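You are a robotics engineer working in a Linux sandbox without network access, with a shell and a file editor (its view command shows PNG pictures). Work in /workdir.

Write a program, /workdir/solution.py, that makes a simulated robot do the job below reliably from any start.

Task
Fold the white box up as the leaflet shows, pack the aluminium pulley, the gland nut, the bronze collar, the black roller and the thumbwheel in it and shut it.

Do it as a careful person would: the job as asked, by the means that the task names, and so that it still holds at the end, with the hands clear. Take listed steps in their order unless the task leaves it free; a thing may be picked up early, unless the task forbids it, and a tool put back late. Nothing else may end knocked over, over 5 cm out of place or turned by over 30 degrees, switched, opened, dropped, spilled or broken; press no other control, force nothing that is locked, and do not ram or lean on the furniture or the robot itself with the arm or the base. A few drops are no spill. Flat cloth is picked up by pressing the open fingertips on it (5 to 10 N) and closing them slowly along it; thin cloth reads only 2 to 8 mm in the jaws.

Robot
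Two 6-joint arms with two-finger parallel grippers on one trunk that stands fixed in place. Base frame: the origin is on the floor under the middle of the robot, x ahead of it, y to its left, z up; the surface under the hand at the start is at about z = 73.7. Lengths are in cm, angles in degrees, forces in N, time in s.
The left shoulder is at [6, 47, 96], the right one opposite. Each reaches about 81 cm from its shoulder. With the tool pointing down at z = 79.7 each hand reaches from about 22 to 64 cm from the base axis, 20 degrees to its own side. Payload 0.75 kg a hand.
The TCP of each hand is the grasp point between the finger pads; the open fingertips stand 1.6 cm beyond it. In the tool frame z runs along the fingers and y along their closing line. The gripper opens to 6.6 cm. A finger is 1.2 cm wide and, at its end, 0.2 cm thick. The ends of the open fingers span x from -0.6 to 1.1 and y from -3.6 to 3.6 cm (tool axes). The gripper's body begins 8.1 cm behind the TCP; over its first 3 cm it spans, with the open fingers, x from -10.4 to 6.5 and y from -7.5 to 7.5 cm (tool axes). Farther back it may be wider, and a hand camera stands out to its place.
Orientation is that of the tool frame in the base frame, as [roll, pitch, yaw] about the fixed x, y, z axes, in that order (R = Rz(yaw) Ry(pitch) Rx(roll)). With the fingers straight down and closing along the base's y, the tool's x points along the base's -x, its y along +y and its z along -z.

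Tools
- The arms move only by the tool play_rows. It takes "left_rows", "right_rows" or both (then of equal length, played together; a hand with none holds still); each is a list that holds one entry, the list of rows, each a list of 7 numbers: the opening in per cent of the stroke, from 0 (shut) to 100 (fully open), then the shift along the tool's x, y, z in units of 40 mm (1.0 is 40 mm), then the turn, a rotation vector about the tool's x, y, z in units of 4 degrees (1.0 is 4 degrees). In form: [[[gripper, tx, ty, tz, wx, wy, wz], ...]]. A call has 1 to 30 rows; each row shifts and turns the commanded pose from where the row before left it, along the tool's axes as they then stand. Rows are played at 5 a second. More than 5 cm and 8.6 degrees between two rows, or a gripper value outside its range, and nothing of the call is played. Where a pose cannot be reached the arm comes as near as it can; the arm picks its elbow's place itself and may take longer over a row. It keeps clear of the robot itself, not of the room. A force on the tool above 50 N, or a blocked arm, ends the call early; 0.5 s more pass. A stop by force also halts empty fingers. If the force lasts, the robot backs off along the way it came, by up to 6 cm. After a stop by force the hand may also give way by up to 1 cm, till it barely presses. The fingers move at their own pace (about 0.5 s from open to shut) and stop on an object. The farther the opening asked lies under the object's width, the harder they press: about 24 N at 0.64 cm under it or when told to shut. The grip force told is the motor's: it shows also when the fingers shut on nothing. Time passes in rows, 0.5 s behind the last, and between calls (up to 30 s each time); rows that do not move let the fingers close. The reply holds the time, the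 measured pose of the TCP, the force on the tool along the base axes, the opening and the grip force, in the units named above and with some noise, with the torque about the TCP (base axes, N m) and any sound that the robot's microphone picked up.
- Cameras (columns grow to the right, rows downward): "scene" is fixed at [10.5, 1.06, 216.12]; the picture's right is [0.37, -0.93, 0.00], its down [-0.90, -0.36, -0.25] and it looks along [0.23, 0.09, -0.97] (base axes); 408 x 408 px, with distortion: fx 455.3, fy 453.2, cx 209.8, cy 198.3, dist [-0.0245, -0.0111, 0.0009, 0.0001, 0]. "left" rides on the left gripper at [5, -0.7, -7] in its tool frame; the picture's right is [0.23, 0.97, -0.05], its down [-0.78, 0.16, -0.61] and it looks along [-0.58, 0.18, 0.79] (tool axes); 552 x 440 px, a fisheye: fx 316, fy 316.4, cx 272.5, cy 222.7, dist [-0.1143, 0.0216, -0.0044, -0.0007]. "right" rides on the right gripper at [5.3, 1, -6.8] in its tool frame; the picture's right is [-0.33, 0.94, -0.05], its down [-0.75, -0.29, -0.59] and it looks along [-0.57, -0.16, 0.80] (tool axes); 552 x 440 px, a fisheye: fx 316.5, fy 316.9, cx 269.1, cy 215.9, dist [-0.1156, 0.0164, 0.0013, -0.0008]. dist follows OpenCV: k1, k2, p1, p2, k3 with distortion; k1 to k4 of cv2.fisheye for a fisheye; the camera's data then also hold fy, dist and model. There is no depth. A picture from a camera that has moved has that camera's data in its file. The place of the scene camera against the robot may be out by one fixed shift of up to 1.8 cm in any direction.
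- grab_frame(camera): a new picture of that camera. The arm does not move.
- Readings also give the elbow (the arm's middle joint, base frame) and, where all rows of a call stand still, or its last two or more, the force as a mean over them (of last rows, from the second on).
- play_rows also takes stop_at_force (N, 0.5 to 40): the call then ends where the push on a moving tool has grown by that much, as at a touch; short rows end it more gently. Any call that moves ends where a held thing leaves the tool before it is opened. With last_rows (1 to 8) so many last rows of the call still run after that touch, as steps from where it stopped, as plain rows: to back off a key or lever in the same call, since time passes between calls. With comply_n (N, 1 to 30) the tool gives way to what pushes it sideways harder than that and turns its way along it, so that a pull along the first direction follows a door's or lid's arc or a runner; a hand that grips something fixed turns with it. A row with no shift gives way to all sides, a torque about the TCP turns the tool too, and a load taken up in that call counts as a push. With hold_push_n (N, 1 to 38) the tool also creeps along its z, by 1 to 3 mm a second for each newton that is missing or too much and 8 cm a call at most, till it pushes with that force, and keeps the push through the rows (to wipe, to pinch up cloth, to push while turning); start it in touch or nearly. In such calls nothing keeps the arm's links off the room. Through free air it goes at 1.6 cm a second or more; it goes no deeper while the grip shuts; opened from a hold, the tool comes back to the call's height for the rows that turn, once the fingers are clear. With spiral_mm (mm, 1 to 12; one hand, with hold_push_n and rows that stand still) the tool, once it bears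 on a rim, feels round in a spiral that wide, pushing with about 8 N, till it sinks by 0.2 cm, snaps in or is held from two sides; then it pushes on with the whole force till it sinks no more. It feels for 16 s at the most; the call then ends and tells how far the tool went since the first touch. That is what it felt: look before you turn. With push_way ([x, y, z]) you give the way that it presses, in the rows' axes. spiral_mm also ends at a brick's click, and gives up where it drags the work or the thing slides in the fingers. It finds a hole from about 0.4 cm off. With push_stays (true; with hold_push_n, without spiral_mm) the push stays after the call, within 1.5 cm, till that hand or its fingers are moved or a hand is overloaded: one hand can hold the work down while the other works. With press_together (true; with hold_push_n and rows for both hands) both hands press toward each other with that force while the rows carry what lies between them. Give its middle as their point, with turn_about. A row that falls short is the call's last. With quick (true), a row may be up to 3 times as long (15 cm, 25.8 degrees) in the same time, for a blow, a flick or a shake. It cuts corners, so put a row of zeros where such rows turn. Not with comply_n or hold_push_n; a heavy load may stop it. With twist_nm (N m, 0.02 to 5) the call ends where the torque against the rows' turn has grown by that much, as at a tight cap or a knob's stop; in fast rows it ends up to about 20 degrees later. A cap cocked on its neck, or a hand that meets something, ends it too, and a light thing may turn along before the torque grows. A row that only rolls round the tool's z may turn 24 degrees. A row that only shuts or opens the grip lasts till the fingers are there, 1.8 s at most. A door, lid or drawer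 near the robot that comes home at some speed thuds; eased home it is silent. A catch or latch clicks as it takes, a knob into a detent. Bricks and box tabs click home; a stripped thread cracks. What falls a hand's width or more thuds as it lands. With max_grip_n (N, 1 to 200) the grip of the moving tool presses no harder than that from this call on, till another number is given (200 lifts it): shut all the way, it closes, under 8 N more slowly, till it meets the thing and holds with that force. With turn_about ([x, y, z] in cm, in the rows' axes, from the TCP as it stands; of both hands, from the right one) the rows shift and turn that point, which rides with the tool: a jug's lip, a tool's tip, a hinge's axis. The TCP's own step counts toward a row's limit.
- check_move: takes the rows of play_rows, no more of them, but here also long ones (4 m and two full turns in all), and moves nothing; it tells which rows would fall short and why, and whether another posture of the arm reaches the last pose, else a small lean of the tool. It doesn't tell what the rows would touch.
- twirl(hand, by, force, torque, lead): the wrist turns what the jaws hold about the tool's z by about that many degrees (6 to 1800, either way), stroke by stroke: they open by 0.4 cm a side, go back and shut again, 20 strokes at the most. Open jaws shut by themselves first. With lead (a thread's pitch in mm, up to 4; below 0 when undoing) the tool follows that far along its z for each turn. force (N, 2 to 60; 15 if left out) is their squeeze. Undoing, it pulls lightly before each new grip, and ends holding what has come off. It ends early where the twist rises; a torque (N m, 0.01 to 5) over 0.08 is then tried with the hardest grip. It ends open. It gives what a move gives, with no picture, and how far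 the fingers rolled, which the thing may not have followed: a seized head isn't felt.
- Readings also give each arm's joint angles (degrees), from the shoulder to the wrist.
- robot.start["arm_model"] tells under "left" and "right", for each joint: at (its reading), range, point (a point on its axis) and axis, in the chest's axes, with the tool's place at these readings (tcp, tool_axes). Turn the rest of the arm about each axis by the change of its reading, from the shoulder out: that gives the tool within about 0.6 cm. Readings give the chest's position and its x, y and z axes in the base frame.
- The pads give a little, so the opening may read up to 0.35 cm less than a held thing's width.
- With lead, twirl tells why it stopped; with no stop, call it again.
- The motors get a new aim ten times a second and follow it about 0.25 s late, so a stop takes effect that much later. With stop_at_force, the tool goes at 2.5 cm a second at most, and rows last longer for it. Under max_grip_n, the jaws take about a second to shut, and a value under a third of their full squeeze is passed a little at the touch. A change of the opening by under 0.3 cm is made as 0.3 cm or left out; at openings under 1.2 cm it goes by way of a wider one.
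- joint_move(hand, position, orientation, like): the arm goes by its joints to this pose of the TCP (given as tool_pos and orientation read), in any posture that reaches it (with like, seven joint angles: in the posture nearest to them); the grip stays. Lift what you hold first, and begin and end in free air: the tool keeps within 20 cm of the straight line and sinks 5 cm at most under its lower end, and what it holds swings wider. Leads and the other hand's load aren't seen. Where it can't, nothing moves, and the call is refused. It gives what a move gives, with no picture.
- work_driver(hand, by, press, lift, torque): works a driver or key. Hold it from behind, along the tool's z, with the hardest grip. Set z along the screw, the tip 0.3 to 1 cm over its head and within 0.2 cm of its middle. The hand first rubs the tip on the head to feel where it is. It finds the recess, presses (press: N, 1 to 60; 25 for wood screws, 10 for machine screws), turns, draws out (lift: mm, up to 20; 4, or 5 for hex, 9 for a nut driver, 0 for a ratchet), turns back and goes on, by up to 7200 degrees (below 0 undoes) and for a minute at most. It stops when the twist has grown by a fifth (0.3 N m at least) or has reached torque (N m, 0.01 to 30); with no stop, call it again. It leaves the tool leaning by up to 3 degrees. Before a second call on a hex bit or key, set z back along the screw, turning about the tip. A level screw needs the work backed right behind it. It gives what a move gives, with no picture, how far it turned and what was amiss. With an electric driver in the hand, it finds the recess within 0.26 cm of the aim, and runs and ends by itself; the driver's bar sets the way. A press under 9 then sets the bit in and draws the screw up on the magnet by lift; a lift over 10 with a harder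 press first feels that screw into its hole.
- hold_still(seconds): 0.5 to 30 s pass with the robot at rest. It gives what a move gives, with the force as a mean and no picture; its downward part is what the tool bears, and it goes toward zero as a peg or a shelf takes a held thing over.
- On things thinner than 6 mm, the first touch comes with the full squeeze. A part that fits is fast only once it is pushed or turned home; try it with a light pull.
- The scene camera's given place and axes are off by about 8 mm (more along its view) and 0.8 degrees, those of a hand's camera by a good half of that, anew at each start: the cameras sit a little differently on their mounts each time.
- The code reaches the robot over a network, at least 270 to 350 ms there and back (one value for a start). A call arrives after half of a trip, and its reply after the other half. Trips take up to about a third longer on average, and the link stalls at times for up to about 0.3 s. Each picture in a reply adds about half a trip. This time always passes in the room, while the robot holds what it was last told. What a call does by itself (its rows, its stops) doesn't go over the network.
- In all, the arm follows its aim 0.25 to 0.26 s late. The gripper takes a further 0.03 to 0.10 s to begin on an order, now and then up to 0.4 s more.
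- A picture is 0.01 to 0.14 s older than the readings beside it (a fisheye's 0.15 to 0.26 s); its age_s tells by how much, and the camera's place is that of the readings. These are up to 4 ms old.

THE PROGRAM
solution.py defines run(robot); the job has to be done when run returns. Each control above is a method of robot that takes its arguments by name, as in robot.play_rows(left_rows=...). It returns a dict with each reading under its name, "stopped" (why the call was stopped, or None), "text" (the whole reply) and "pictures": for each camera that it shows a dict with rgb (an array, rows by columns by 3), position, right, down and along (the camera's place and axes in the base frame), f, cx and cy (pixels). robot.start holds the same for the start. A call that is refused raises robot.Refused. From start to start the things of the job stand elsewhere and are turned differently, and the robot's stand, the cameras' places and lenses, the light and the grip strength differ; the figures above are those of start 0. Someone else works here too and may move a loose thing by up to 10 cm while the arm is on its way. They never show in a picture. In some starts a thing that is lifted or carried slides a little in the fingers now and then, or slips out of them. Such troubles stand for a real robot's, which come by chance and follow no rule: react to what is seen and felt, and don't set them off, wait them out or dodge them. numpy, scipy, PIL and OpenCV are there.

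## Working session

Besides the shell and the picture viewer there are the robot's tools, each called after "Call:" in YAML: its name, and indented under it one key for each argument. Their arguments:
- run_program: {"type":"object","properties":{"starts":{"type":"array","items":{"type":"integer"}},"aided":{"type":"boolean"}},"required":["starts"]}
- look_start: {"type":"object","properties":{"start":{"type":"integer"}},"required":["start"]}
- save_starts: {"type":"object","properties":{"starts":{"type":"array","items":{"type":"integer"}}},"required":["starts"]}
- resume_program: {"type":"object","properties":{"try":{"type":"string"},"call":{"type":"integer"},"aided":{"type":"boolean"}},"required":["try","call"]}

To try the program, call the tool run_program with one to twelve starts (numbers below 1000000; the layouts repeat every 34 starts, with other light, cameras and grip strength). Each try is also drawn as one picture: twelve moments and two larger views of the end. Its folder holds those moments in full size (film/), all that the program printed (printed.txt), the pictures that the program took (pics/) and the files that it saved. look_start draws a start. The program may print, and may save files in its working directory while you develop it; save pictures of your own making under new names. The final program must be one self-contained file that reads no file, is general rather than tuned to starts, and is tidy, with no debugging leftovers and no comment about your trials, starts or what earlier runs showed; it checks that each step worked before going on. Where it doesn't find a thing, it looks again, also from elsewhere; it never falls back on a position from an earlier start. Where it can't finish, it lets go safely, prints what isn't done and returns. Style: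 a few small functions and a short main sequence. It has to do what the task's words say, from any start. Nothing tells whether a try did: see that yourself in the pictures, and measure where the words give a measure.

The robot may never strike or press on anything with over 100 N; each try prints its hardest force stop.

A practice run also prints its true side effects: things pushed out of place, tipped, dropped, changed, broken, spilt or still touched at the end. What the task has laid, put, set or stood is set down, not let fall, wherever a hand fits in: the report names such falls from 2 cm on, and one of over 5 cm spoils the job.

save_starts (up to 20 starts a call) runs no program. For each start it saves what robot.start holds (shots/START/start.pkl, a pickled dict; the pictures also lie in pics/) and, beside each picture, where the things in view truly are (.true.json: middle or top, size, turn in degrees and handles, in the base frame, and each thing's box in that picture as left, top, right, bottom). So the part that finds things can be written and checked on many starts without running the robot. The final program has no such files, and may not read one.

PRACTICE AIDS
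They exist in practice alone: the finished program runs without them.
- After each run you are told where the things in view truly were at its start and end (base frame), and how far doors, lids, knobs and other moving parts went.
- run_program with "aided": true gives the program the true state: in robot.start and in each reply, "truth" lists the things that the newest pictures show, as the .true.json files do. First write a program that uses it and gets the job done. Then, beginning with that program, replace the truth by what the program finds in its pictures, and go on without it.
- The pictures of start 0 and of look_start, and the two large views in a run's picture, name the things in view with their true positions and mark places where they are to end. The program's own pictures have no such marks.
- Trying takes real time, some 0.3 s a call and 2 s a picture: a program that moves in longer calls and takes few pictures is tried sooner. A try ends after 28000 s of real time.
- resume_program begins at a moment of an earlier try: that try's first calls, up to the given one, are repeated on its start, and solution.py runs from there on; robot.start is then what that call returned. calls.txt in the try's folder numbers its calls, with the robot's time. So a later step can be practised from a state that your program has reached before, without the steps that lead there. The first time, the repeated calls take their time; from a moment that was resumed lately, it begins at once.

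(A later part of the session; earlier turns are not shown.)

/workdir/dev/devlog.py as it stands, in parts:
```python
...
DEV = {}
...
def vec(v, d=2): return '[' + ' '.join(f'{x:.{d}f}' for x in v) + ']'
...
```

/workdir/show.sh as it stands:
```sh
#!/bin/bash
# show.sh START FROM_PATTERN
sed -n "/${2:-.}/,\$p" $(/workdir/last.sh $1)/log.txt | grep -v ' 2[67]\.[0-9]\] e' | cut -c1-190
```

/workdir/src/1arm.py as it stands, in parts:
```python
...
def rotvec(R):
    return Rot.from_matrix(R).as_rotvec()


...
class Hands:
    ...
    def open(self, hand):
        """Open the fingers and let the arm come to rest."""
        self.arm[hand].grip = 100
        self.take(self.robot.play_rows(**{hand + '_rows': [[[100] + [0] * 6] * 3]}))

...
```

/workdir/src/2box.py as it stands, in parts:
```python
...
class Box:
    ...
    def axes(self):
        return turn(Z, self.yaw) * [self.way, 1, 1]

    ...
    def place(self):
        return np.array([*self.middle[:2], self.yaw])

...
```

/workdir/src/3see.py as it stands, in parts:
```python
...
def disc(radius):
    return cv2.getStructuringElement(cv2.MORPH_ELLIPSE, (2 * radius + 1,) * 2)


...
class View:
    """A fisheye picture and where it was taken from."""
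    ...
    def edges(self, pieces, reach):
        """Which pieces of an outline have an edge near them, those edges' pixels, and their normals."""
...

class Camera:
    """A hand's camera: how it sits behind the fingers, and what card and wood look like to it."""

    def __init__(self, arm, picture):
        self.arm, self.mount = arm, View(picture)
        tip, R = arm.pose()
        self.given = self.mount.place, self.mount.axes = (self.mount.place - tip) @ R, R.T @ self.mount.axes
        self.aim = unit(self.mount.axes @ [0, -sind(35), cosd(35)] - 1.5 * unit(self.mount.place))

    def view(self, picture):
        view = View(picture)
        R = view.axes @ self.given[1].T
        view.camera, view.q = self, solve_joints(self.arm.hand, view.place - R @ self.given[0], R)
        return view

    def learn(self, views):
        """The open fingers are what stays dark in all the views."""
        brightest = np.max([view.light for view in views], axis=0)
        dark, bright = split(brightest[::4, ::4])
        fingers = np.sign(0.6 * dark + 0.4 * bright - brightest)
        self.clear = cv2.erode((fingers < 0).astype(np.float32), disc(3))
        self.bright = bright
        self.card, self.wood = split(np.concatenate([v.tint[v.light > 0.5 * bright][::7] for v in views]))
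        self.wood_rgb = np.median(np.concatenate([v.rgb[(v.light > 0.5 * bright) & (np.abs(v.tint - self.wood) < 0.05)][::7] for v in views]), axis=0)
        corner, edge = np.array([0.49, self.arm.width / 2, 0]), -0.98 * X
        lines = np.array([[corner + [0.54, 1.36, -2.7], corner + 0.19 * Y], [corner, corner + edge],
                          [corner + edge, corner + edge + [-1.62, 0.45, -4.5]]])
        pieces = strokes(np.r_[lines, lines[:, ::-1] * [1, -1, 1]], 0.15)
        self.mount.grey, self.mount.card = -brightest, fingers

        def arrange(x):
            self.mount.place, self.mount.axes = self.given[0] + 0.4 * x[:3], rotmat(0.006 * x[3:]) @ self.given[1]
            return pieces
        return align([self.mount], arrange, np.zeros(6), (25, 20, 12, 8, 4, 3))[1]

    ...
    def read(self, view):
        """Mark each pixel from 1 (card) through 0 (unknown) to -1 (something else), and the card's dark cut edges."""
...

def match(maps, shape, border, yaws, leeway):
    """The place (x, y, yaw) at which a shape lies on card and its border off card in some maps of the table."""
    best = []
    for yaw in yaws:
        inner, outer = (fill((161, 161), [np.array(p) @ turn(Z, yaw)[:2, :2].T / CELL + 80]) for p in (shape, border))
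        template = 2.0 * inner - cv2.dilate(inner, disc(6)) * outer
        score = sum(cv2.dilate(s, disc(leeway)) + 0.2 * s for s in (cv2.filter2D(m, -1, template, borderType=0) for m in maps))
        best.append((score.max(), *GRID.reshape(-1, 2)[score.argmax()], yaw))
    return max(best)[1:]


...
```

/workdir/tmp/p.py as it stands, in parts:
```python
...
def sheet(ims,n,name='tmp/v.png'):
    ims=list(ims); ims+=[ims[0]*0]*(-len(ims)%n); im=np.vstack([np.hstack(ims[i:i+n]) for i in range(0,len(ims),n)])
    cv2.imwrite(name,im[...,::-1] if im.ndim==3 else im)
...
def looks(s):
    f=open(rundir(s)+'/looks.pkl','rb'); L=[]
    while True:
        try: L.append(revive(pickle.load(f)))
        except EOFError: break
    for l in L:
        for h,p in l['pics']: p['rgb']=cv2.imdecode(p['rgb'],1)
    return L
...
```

```bash
cd /workdir
cat tmp/p.py tmp/q4.py tmp/q1.py tmp/q3.py; python tmp/q4.py 043; ./show.sh 8 | head -50
```

```text
import pickle,sys,time,glob,os
os.chdir('/workdir')
for f in sorted(glob.glob('src/[1-9]*.py'))+['dev/devlog.py']: exec(compile(open(f).read(),f,'exec'))
def log(*a): print(*a)
STARTS=[1,7,9,10,13,14,17,23,29,30,31,33]
def load(s):
    st,T,D=pickle.load(open(f'runs/041_start{s}/views.pkl','rb'))
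    cams={h:Camera(Arm(h,st),st['pictures'][h]) for h in SIDE}; V=[]
    for h,kind,pic,q in D:
        v=View(pic); v.kind=kind; v.hand=h; v.qr=q; V.append(v)
    for h,c in cams.items(): c.share=c.learn([v for v in V if v.hand==h and v.kind=='survey'])
    for v in V: cams[v.hand].read(v); v.q=v.q+0.41*(v.qr-v.q)
    return cams,V,T
def grey(a,lo=-1,hi=1): return np.clip((a-lo)/(hi-lo)*255,0,255).astype(np.uint8)
def sheet(ims,n,name='tmp/v.png'):
    ims=list(ims); ims+=[ims[0]*0]*(-len(ims)%n); im=np.vstack([np.hstack(ims[i:i+n]) for i in range(0,len(ims),n)])
    cv2.imwrite(name,im[...,::-1] if im.ndim==3 else im)
def loadcal(s):
    cams,V,T=load(s); box,C=pickle.load(open(f'tmp/cal{s}.pkl','rb'))
    for c,e in zip(cams.values(),C.reshape(2,-1)): c.arm.adjust(e)
    for v in V: v.camera.locate(v)
    return cams,V,T,box
def truepos(T,box,n):
    b=T['white box']; return box.middle+turn(Z,box.yaw-np.radians(b['yaw']))@(np.array(T[n]['centre'])-b['centre'])

def fake(s):
    name=f'tmp/lay{s}.pkl'
    if not os.path.exists(name):
        cams,V,T,box=loadcal(s); S=[v for v in V if v.kind=='survey']; g=box.middle[2]-.15
        pickle.dump(dict(box=box,leaflet=Leaflet(S,box),table=find_table(S,box),ground=g,parts=find_parts(S,[48,0,g],(30,62),.2)),open(name,'wb'))
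    job=Job.__new__(Job); job.__dict__.update(pickle.load(open(name,'rb')))
    class R: start=pickle.load(open(f'shots/{s}/start.pkl','rb'))
    job.hands=Hands(R); job.camera={h:Camera(a,R.start['pictures'][h]) for h,a in job.hands.arm.items()}
    return job
LIM=[a+b for a in('w:','h:') for b in 'reach q1 q2 q3 q4 q5 q6 leaf stand'.split()]+['boxleaf','boxstand','tab','tab']

def rundir(s): return sorted(glob.glob(f'runs/*_start{s}'))[-1] if str(s).isdigit() else glob.glob('runs/%s_start%s'%tuple(s.split(':')))[0]
def revive(o):
    if isinstance(o,dict):
        d={k:revive(v) for k,v in o.items() if k!='__class__'}
        if '__class__' in o: c=globals()[o['__class__']]; x=c.__new__(c); x.__dict__.update(d); return x
        return d
    if isinstance(o,(list,tuple)): return type(o)(revive(v) for v in o)
    return o
def looks(s):
    f=open(rundir(s)+'/looks.pkl','rb'); L=[]
    while True:
        try: L.append(revive(pickle.load(f)))
        except EOFError: break
    for l in L:
        for h,p in l['pics']: p['rgb']=cv2.imdecode(p['rgb'],1)
    return L
def true_names(box):
    a, b = ('near', 'far') if box.way > 0 else ('far', 'near')
    return {n.replace('lid wing', 'wing').replace('lid flap', 'flap').replace('left', a).replace('right', b): k for n, k in SHORT.items()}
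def resurvey(l):
    pics=list(l['pics']); job=Job.__new__(Job); job.camera=l['camera']
    class H: arm={h:c.arm for h,c in job.camera.items()}; park=staticmethod(lambda *a:0)
    job.hands=H
    for a in H.arm.values(): a.adjust(np.zeros(11))
    P={h:[p for g,p in pics if g==h][1:] for h in SIDE}
    job.snap=lambda h,to: job.camera[h].view(P[h].pop(0)); job.close_poses=lambda h:[0]*len(P[h])
    job.survey(); return job
def session(s):
    L=looks(s); name=rundir(s)+'/job.pkl'
    if os.path.exists(name): job=pickle.load(open(name,'rb'))
    else: job=Job.__new__(Job); job.__dict__.update(L[0]['state']); job.camera=L[0]['camera']
    t0,b0=L[0]['truth'].get('box'),job.box
    for l in L[1:]:
        l['views']=[job.camera[h].read(job.camera[h].view(p)) for h,p in l['pics'][-{'look':2}.get(l['kind'],1):]]
        if t0:
            t=l['truth']['box']; d=b0.yaw-np.radians(t0[3]); p=b0.middle+turn(Z,d)@(np.array(t[:3])-t0[:3])
            l['true']=b0.moved([*p[:2],b0.yaw+np.radians((t[3]-t0[3]+180)%360-180)],{n:l['truth'][k] for n,k in true_names(b0).items()})
    return job,L[1:]
def draw(v,boxes,card=False):
    im=np.ascontiguousarray(np.dstack([grey(v.card)]*3) if card else v.rgb.astype(np.uint8))
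    for b,c in zip(boxes,[(0,255,0),(255,0,0),(0,0,255)]):
        for p,n in b.faces(): cv2.polylines(im,[np.round(v.pixels(p)*16).astype(np.int32)],True,c,1,cv2.LINE_AA,4)
    return im
exec(open('/workdir/tmp/p.py').read())
for d in sorted(glob.glob(f'runs/{sys.argv[1]}_start*')):
    l=revive(pickle.load(open(d+'/looks.pkl','rb'))); f=open(d+'/rec.pkl','rb'); R=[]
    while True:
        try: R.append(pickle.load(f))
        except EOFError: break
    print(d[14:],end=' ')
    for h,c in l['camera'].items():
        e=[r[h]['pose'][0][2]-r[h]['goal'][0][2] for r in R if r[h]['push'][2]<-25]
        print(h[0],vec(c.mount.place-c.given[0],1),vec(np.degrees(c.arm.offset),1),'touch',vec(np.percentile(e or [9],[5,50,95])),end=' ')
    print()
exec(open('/workdir/tmp/p.py').read())
for s in sys.argv[1:]:
    L=looks(s); job=resurvey(L[0]); t=L[0]['truth']['box']; b=job.box; d=b.yaw-np.radians(t[3])
    print(s,t,b.middle,np.degrees(b.yaw).round(1),np.median(np.abs(DEV['miss'][0])).round(2),*[n.split()[-1]+vec((p-b.middle-turn(Z,d)@(np.array(L[0]['things'][n]['centre'])-t[:3]))[:2],1) for n,p in job.parts.items()])
    for h,a in job.hands.arm.items(): print('   ',h,np.degrees(a.offset), job.camera[h].mount.place-job.camera[h].given[0])
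    del job.snap,job.close_poses,job.hands; pickle.dump(job,open(rundir(s)+'/job.pkl','wb'))
exec(open('/workdir/tmp/p.py').read())
for s in sys.argv[1:]:
    job,L=session(s); prev=job.box; E={'look':[],'glance':[]}
    class H: park=staticmethod(lambda *a:0)
    job.hands=H
    for l in L:
        if l['kind']=='part': continue
        V=list(l['views']); job.view_of_box=lambda h:V.pop(0); job.box=prev.moved(l['before'].place()); t=time.time()
        try: job.look(*l['args']) if l['kind']=='look' else job.glance(0)
        except Stuck as e: print(e)
        prev=T=l['true']; e=(job.box.place()-T.place())*[1,1,57.3]; E[l['kind']].append(e)
        bad=[f'{k}={job.box.fold[n]:.0f}/{T.fold[n]:.0f}' for n,k in true_names(T).items() if abs(job.box.fold[n]-T.fold[n])>6]
        if bad or np.any(np.abs(e)>[.35,.35,.9]): print(s,l['t'],l['kind'],vec(e,1),*bad,f'{time.time()-t:.1f}s')
    for k,e in E.items(): print(s,k,'mean',vec(np.mean(e,0)),'sd',vec(np.std(e,0)))
0 l [0.0 -0.2 -0.3] [-0.2 -0.1 -0.1 0.7 -0.6 1.1] touch [0.01 0.03 0.06] r [0.1 0.1 -0.5] [0.5 0.1 0.2 -1.7 -0.8 0.1] touch [0.03 0.05 0.06] 
11 l [-0.5 -0.4 1.0] [-0.6 0.1 0.7 2.2 -3.0 -1.5] touch [-0.05 -0.01 0.08] r [-0.9 -0.5 0.6] [-0.9 0.2 -0.3 2.3 -0.9 1.5] touch [0.03 0.03 0.04] 
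12 l [-0.0 0.1 0.5] [-0.5 -0.1 -0.2 1.5 1.6 4.5] touch [9.00 9.00 9.00] r [0.5 0.1 -0.9] [-0.7 0.5 0.1 1.9 1.2 2.0] touch [9.00 9.00 9.00] 
15 l [0.2 0.2 -0.3] [0.1 0.0 0.3 -0.2 2.1 0.9] touch [0.03 0.10 0.16] r [-0.1 0.1 -0.6] [0.5 0.2 0.6 -1.6 0.8 -1.3] touch [-0.05 -0.03 0.09] 
16 l [0.3 -0.2 0.2] [0.0 0.6 0.0 -2.1 0.4 0.7] touch [-0.07 -0.03 0.00] r [0.5 0.1 -0.4] [-0.6 1.6 -1.1 3.1 -0.2 -0.7] touch [-0.10 -0.07 -0.04] 
2 l [0.1 0.1 0.1] [-0.3 0.3 0.2 2.8 -2.7 3.8] touch [0.02 0.10 0.12] r [0.3 0.0 -0.2] [-1.1 -0.2 0.4 1.9 0.4 -1.8] touch [-0.07 -0.05 -0.01] 
27 l [-0.2 -0.8 0.8] [0.5 -0.3 0.0 -0.3 -0.6 0.4] touch [9.00 9.00 9.00] r [-0.1 0.5 -0.1] [-0.6 0.2 0.2 0.1 2.0 -0.1] touch [9.00 9.00 9.00] 
3 l [0.3 -0.3 -0.2] [-0.4 1.0 -0.6 2.6 0.2 1.8] touch [-0.08 -0.01 0.02] r [0.4 -0.2 -0.3] [-1.5 1.0 0.9 3.3 0.5 -2.1] touch [0.15 0.16 8.66] 
4 l [-0.2 -0.1 0.4] [0.6 0.1 -0.4 -2.0 -0.8 -0.8] touch [0.01 0.05 0.07] r [0.1 0.1 0.5] [-0.4 0.3 -0.4 0.7 0.4 -2.2] touch [-0.07 -0.06 -0.04] 
5 l [0.4 0.1 -0.7] [0.1 0.4 -0.6 -1.1 0.9 0.5] touch [-0.02 0.05 0.07] r [-0.7 -0.1 0.2] [0.4 1.4 -0.9 -1.4 0.8 0.9] touch [-0.22 -0.22 -0.22] 
6 l [-0.7 0.2 0.5] [-1.9 -0.0 -0.1 3.6 2.5 -2.4] touch [-0.10 -0.08 -0.03] r [-0.3 -0.1 0.5] [-0.6 0.7 -0.3 3.4 -1.7 -1.6] touch [0.04 0.04 0.06] 
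8 l [0.6 -0.7 -0.9] [-0.5 0.6 -0.3 -0.0 0.0 -0.4] touch [0.01 0.04 0.08] r [-0.2 -0.0 0.3] [-0.9 0.5 0.1 3.3 -1.3 2.0] touch [9.00 9.00 9.00] 
## 112 survey box[43.2 7.6 -12.4] err[0.0 0.0 0.0]  (42.7, 7.3, 74.7, -13.0, 0) z 74.11 rms 0.41 leaf [68 10 74] cpu6.3 pulley[47 46]e[-0.1 -0.0] thumbwheel[36 -17]e[-0.2 0.1] roller[31 -30]
### 112 STEP far side
## 121 part collar[60 40]e[0.0 -0.0] cpu0.1 
## 121 move bronze collar left [60 40 74] [66 48 74] tilt 18
## 142 part thumbwheel[36 -18]e[-0.1 -0.2] cpu0.1 
## 142 move thumbwheel right [36 -17 74] [40 -36 74] tilt 18
## 159 slide [40.2 5.4 -23.9] room 2.2
   grip room [ 8.69 29.24  5.83 14.54 38.59  5.96 25.08 14.19  8.66]
169 l[0.2 28.6 0.7] e[-2.73 3.02 0.12] F[7 -0 4] w6.5 r[-2.5 -16.8 1.8] e[3.30 0.55 1.22] F[-6 -6 3] w6.6 I=0 T=0 F=0 Lfe=0 Lbe=0 Ls=0 Lw=0 B=0 Rfe=0 box=(41.2,6.6,74.7,-16.0,0) Lid=0 Fl=0 R
   STUCK stopped in row 10 (left hand): the force on the tool passed its limit at 50 N (the readings are from after the stop); the commanded pose is now the measured one
## 188 look p28 box[41.8 7.0 -15.4] err[0.1 0.1 -0.0] Rs=0/-0 cpu1.7 
## 188 slide [39.8 5.5 -23.1] room 2.2
   grip room [ 9.6  29.19  6.2  15.31 38.66  5.93 25.27 14.99  8.42]
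192 r[0.0 -17.1 10.1] e[-0.04 -0.25 0.40] F[-6 -8 1] w6.6  
194 l[-0.2 30.7 10.1] e[-0.16 -0.00 0.40] F[-11 1 -0] w6.6  
197 l[0.0 28.6 0.6] e[-0.23 -0.97 0.07] F[10 1 -2] w6.6 r[0.2 -16.6 1.4] e[-0.07 -1.00 0.85] F[-21 -32 30] w6.6 box=(41.0,5.8,74.7,-16.1,0) 
199 l[0.4 28.6 0.6] e[-1.62 1.79 0.07] F[-37 18 25] w6.6 r[-1.7 -16.8 1.6] e[2.01 0.14 1.08] F[13 4 0] w6.5 box=(40.2,6.1,74.7,-18.4,0) 
202 l[2.6 28.8 9.7] e[0.10 0.27 0.05] F[-2 0 -6] w6.6 r[-3.5 -18.7 9.7] e[0.27 -0.14 -0.03] F[-1 -0 -5] w6.6  
## 216 look p30 box[40.7 6.4 -18.0] err[0.0 0.0 -0.1] Rs=-0/-0 cpu0.2 
## 216 slide [39.5 5.5 -22.6] room 2.2
   grip room [10.23 29.18  6.45 15.83 38.72  5.9  25.45 15.54  8.29]
218 r[0.1 -17.0 10.1] e[0.03 -0.19 0.39] F[-6 -8 1] w6.6 box=(40.1,6.1,74.7,-18.3,0) 
221 l[-0.2 31.1 10.1] e[-0.09 0.38 0.45] F[-10 1 1] w6.6 box=(40.2,6.1,74.7,-18.4,0) 
223 l[0.1 28.4 0.6] e[-0.29 -1.10 0.08] F[1 0 2] w6.5 r[0.2 -16.8 1.4] e[-0.21 -1.19 0.83] F[-1 1 2] w6.6 box=(39.8,5.0,74.7,-18.6,0) stopped in row 8 (right hand): the force on the tool pas
   STUCK stopped in row 8 (right hand): the force on the tool passed its limit at 50 N (the readings are from after the stop); the commanded pose is now the measured one
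225 l[-1.4 29.3 10.2] e[0.31 -0.30 -0.22] F[11 -3 -2] w6.6  
227 l[-23.3 31.8 30.1] e[0.34 -0.18 0.19] F[6 -2 4] w6.6 box=(39.8,5.1,74.7,-18.7,0) 
228 r[-0.5 -19.0 10.9] e[0.04 0.42 -0.21] F[6 8 -4] w6.6  
230 r[3.8 -51.6 30.1] e[0.34 0.13 0.24] F[5 2 4] w6.6 box=(39.8,5.1,74.7,-18.6,0) 
## 243 look p32 box[40.4 5.4 -18.0] err[0.0 0.0 0.0] Rs=-0/0 cpu1.5 
## 243 slide [39.5 4.8 -21.4] room 2.2
   grip room [10.81 29.47  6.67 16.29 38.68  5.79 26.18 15.94  8.6 ]
246 r[0.0 -17.1 10.0] e[-0.06 -0.26 0.34] F[-6 -8 1] w6.6 box=(39.8,5.1,74.7,-18.7,0) 
248 l[-0.1 31.0 10.1] e[-0.05 0.30 0.45] F[-11 2 1] w6.6 box=(39.8,5.1,74.7,-18.6,0) 
251 l[0.0 28.6 0.6] e[-0.27 -0.89 0.07] F[2 0 2] w6.5 r[-0.1 -16.6 1.4] e[-0.35 -0.92 0.87] F[-1 -0 2] w6.6 box=(39.5,4.3,74.7,-18.8,0) stopped in row 8 (right hand): the force on the tool p
   STUCK stopped in row 8 (right hand): the force on the tool passed its limit at 50 N (the readings are from after the stop); the commanded pose is now the measured one
252 l[-1.4 29.5 10.1] e[0.32 -0.29 -0.29] F[11 -4 -3] w6.6  
254 l[-23.3 32.8 30.1] e[0.36 -0.19 0.25] F[6 -1 3] w6.6 box=(39.5,4.3,74.7,-18.7,0) 
256 r[-0.7 -18.8 10.9] e[0.12 0.44 -0.22] F[6 8 -2] w6.6  
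258 r[3.8 -50.5 30.1] e[0.38 0.17 0.18] F[6 2 3] w6.6 box=(39.5,4.3,74.7,-18.8,0) 
## 270 look p34 box[40.0 4.6 -18.0] err[-0.0 -0.0 0.2] Rs=-2/0 cpu1.4 
274 l[-5.1 -2.7 10.7] e[-0.01 0.24 0.40] F[-8 7 2] w6.6 box=(39.5,4.3,74.7,-18.7,0) 
278 l[-4.9 -2.9 0.5] e[0.11 -0.07 0.04] F[-1 0 23] w3.3  
## 281 glance p35 box[40.1 4.6 -18.4] err[0.1 -0.0 -0.3] Rs=0/0 cpu0.1 
284 r[13.0 -2.6 11.7] e[-0.09 0.04 0.77] F[-13 -10 2] w6.6  
288 r[11.9 -2.2 1.7] e[-0.03 0.40 0.88] F[-4 -2 0] w6.6 box=(39.6,4.3,74.7,-18.3,0) stopped in row 13 (right hand): the arm was blocked (hand on something outside); the commanded pose is now
   STUCK stopped in row 13 (right hand): the arm was blocked (hand on something outside); the commanded pose is now the measured one
289 r[12.0 -6.3 10.1] e[0.07 0.29 -0.36] F[14 9 -3] w6.6 box=(39.5,4.1,74.7,-20.2,0) Rs=1 
292 r[4.1 -49.6 30.1] e[0.34 0.20 0.20] F[6 2 4] w6.6  
293 l[-6.2 0.6 9.1] e[0.10 -0.36 -0.30] F[7 -7 -5] w3.3  
```

```bash
cd /workdir && cat > tmp/q5.py <<'E'
exec(open('/workdir/tmp/p.py').read())
ims=[]
for s in sys.argv[1:]:
    l=looks(s)[0]
    for h,c in l['camera'].items():
        V=[View(p) for g,p in l['pics'] if g==h][1:]
        sh=c.learn(V); miss,edges=DEV['miss']
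        print(s,h,round(sh,2),len(miss),len(edges[0][0]),np.median(np.abs(miss)).round(2),vec(c.mount.place-c.given[0]),vec(np.degrees(rotvec(c.mount.axes@c.given[1].T))))
        im=np.ascontiguousarray(np.dstack([np.clip(-c.mount.grey,0,255)]*3).astype(np.uint8))
        for p in edges[0][1]: cv2.circle(im,(int(p[0]),int(p[1])),1,(255,0,0),-1)
        ims.append(im[100:])
sheet(ims[:2],2)
E
python tmp/q5.py 8 0 2 3 4 5 6 11 12 15 16 27
```

```text
8 left 0.99 114 114 0.09 [0.64 -0.75 -0.92] [0.25 -0.27 -0.15]
8 right 0.98 86 114 0.24 [-0.24 -0.01 0.33] [0.22 -0.12 -1.32]
0 left 0.99 114 114 0.11 [0.05 -0.16 -0.34] [-0.36 -0.19 -0.09]
0 right 0.99 114 114 0.09 [0.10 0.05 -0.54] [0.00 -0.21 -0.11]
2 left 0.99 114 114 0.08 [0.11 0.11 0.13] [-0.23 -0.29 -0.23]
2 right 0.99 114 114 0.11 [0.33 0.02 -0.19] [0.14 0.00 -0.27]
3 left 0.99 114 114 0.1 [0.34 -0.32 -0.16] [-0.13 0.04 0.26]
3 right 0.99 114 114 0.11 [0.38 -0.23 -0.30] [0.10 0.09 0.24]
4 left 0.99 114 114 0.12 [-0.21 -0.14 0.44] [-0.21 0.07 -0.13]
4 right 0.99 114 114 0.1 [0.07 0.07 0.51] [-0.27 0.01 0.34]
5 left 0.99 114 114 0.06 [0.38 0.10 -0.74] [-0.10 -0.15 -0.08]
5 right 0.99 114 114 0.07 [-0.65 -0.12 0.15] [0.33 0.09 -0.11]
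6 left 0.99 114 114 0.07 [-0.68 0.22 0.50] [-0.52 -0.16 -0.17]
6 right 0.99 114 114 0.1 [-0.27 -0.06 0.54] [-0.17 -0.31 -0.43]
11 left 0.99 114 114 0.09 [-0.53 -0.38 1.01] [0.09 -0.25 -0.24]
11 right 0.99 114 114 0.1 [-0.86 -0.46 0.56] [0.01 -0.23 0.25]
12 left 0.99 114 114 0.12 [-0.04 0.07 0.46] [-0.12 0.14 -0.45]
12 right 0.99 114 114 0.11 [0.47 0.12 -0.87] [0.10 0.12 0.02]
15 left 0.99 114 114 0.11 [0.17 0.24 -0.26] [-0.39 -0.19 -0.04]
15 right 0.99 109 114 0.11 [-0.07 0.12 -0.55] [-0.16 -0.18 -0.13]
16 left 0.99 114 114 0.07 [0.30 -0.22 0.18] [-0.28 0.30 -0.03]
16 right 0.99 96 114 0.13 [0.54 0.14 -0.38] [0.15 -0.02 0.06]
27 left 0.99 114 114 0.09 [-0.17 -0.79 0.77] [-0.05 -0.21 -0.12]
27 right 0.99 105 114 0.13 [-0.07 0.50 -0.12] [0.22 -0.03 -0.06]
```

View /workdir/tmp/v.png

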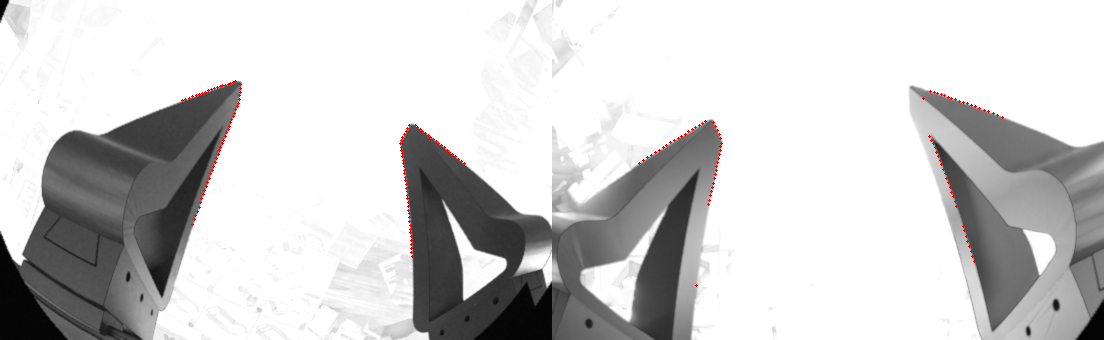

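```bash
cd /workdir && cat tmp/ed.py; cat > tmp/q6.py <<'E'
exec(open('/workdir/tmp/p.py').read())
import inspect
src=open('src/3see.py').read()
ims=[]
for s in sys.argv[1:]:
    l=looks(s)[0]
    for h,c in l['camera'].items():
        V=[View(p) for g,p in l['pics'] if g==h][1:]; o=[]; ref=c.mount.place.copy()
        for pc in (50,70):
            g={}; exec(src[src.index('class Camera'):src.index('def match')].replace("np.max([view.light for view in views], axis=0)",f"np.percentile([view.light for view in views], {pc}, axis=0)"),globals(),g); c.__class__=g['Camera']
            for n in (5,11):
                sh=c.learn(V[:n]); miss,edges=DEV['miss']
                o.append(f'{len(miss)} {np.median(np.abs(miss)):.2f} {vec(c.mount.place-ref)} {c.bright:.0f}|')
                if pc==70 and n==5: ims.append(cv2.resize(np.clip(-c.mount.grey,0,255).astype(np.uint8)*(1-(cv2.dilate(c.clear,disc(1))-c.clear)).astype(np.uint8),None,fx=.4,fy=.4))
        print(s,h[0],*o)
sheet(ims,6)
E
python tmp/q6.py 8 0 2 3 4 5 6 11 12 15 16 27
```

```text
import re
def sub(f,a,b):
    s=open('/workdir/'+f).read(); assert s.count(a)==1,(f,s.count(a),a[:60]); open('/workdir/'+f,'w').write(s.replace(a,b))
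def redef(f,name,new):
    s=open('/workdir/'+f).read(); m=re.search(r'^( *)(def|class) '+name+r'\b.*?\n(?=\n*(?:\Z|(?!\1 ) *\S))',s,re.M|re.S); assert m,name
    open('/workdir/'+f,'w').write(s[:m.start()]+(new.strip('\n')+'\n' if new else '')+(s[m.end():] if new else s[m.end():].lstrip('\n')))
8 l 103 0.09 [-0.01 -0.01 -0.01] 225| 114 0.08 [-0.00 -0.01 -0.01] 223| 114 0.09 [0.00 0.00 -0.01] 240| 114 0.10 [-0.00 -0.00 -0.02] 240|
8 r 111 0.10 [0.23 0.46 -0.66] 205| 114 0.11 [0.24 0.43 -0.67] 236| 114 0.07 [0.24 0.45 -0.66] 217| 114 0.09 [0.24 0.44 -0.66] 252|
0 l 114 0.10 [-0.00 -0.00 0.01] 174| 114 0.10 [0.00 0.01 0.00] 177| 114 0.09 [-0.00 0.01 0.01] 185| 114 0.11 [0.00 0.01 0.01] 191|
0 r 99 0.08 [-0.00 -0.01 0.01] 144| 113 0.08 [-0.00 0.00 0.01] 147| 114 0.08 [-0.00 -0.01 0.02] 150| 114 0.08 [0.00 -0.01 0.01] 162|
2 l 107 0.08 [-0.00 0.01 -0.00] 213| 114 0.06 [-0.00 0.01 -0.01] 216| 114 0.06 [0.00 0.01 -0.00] 225| 114 0.07 [-0.00 0.01 -0.01] 232|
2 r 111 0.07 [-0.02 -0.01 0.02] 175| 114 0.08 [-0.02 -0.00 0.02] 186| 114 0.07 [-0.02 -0.01 0.02] 185| 114 0.07 [-0.02 -0.00 0.01] 199|
3 l 104 0.06 [-0.00 -0.00 -0.01] 205| 114 0.08 [0.00 -0.00 -0.01] 210| 114 0.07 [0.00 0.00 -0.00] 212| 114 0.09 [-0.00 -0.01 -0.01] 226|
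3 r 110 0.07 [0.01 -0.02 -0.02] 212| 114 0.09 [0.01 -0.01 -0.01] 216| 114 0.08 [0.01 -0.02 -0.01] 225| 114 0.11 [0.01 -0.02 -0.02] 235|
4 l 104 0.08 [-0.00 0.01 -0.01] 234| 114 0.09 [-0.01 -0.01 -0.01] 220| 114 0.06 [-0.01 -0.00 -0.01] 243| 114 0.08 [-0.01 -0.00 -0.01] 239|
4 r 98 0.06 [-0.00 0.01 -0.00] 251| 113 0.07 [-0.01 0.01 -0.01] 247| 112 0.07 [-0.01 -0.00 -0.00] 253| 114 0.08 [0.00 0.00 -0.01] 256|
5 l 113 0.07 [-0.00 0.00 0.01] 197| 113 0.07 [-0.00 0.01 0.00] 194| 113 0.05 [-0.00 0.00 0.01] 208| 114 0.06 [-0.00 -0.00 0.01] 209|
5 r 90 0.09 [0.01 -0.01 0.02] 170| 86 0.09 [0.00 -0.01 0.02] 186| 114 0.07 [-0.00 -0.01 0.01] 174| 114 0.10 [0.00 -0.01 0.01] 200|
6 l 105 0.07 [0.01 0.00 0.02] 178| 113 0.10 [0.00 0.00 0.01] 176| 114 0.08 [0.00 -0.00 0.02] 184| 114 0.10 [-0.00 0.00 0.00] 190|
6 r 107 0.08 [0.00 0.01 0.02] 165| 112 0.10 [0.00 0.01 0.01] 182| 113 0.11 [0.00 -0.00 0.01] 178| 114 0.09 [0.00 -0.00 0.01] 200|
11 l 102 0.11 [-0.01 -0.01 0.01] 219| 108 0.10 [-0.00 -0.01 0.02] 217| 113 0.10 [-0.00 -0.01 0.02] 227| 114 0.10 [-0.00 -0.01 0.02] 226|
11 r 107 0.08 [-0.00 -0.01 0.01] 190| 114 0.09 [-0.00 -0.01 0.00] 192| 114 0.08 [-0.00 -0.01 0.01] 196| 114 0.08 [-0.00 -0.01 0.01] 205|
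12 l 99 0.11 [0.00 0.01 -0.00] 189| 114 0.10 [0.00 0.01 -0.00] 189| 114 0.10 [-0.00 0.00 -0.00] 197| 114 0.11 [0.00 0.00 -0.01] 217|
12 r 105 0.08 [-0.00 -0.03 0.01] 177| 114 0.08 [-0.00 -0.03 0.01] 186| 114 0.07 [-0.00 -0.03 0.01] 189| 114 0.08 [-0.00 -0.03 0.01] 211|
15 l 102 0.11 [0.01 -0.00 -0.03] 209| 114 0.09 [0.02 0.00 -0.02] 216| 114 0.09 [0.01 -0.00 -0.02] 215| 114 0.09 [0.01 0.01 -0.03] 242|
15 r 107 0.12 [-0.01 -0.01 0.00] 184| 101 0.12 [-0.01 -0.02 -0.00] 206| 114 0.09 [-0.01 -0.01 0.00] 199| 114 0.12 [-0.01 -0.01 -0.00] 233|
16 l 93 0.08 [0.01 0.00 0.01] 229| 110 0.09 [0.01 0.00 0.01] 228| 110 0.07 [0.00 -0.00 0.00] 238| 114 0.06 [-0.00 -0.01 0.00] 242|
16 r 105 0.06 [-0.01 -0.05 0.05] 199| 114 0.07 [-0.01 -0.05 0.06] 208| 114 0.05 [-0.01 -0.04 0.06] 203| 114 0.09 [-0.02 -0.02 0.07] 218|
27 l 76 0.13 [-0.02 0.00 0.00] 202| 101 0.11 [-0.01 -0.00 0.01] 200| 108 0.08 [-0.00 -0.00 0.01] 207| 112 0.11 [-0.00 0.00 0.01] 209|
27 r 108 0.07 [0.00 -0.01 0.02] 195| 108 0.09 [0.01 -0.01 0.03] 206| 113 0.08 [0.01 -0.01 0.02] 203| 114 0.09 [0.01 -0.01 0.02] 218|
```

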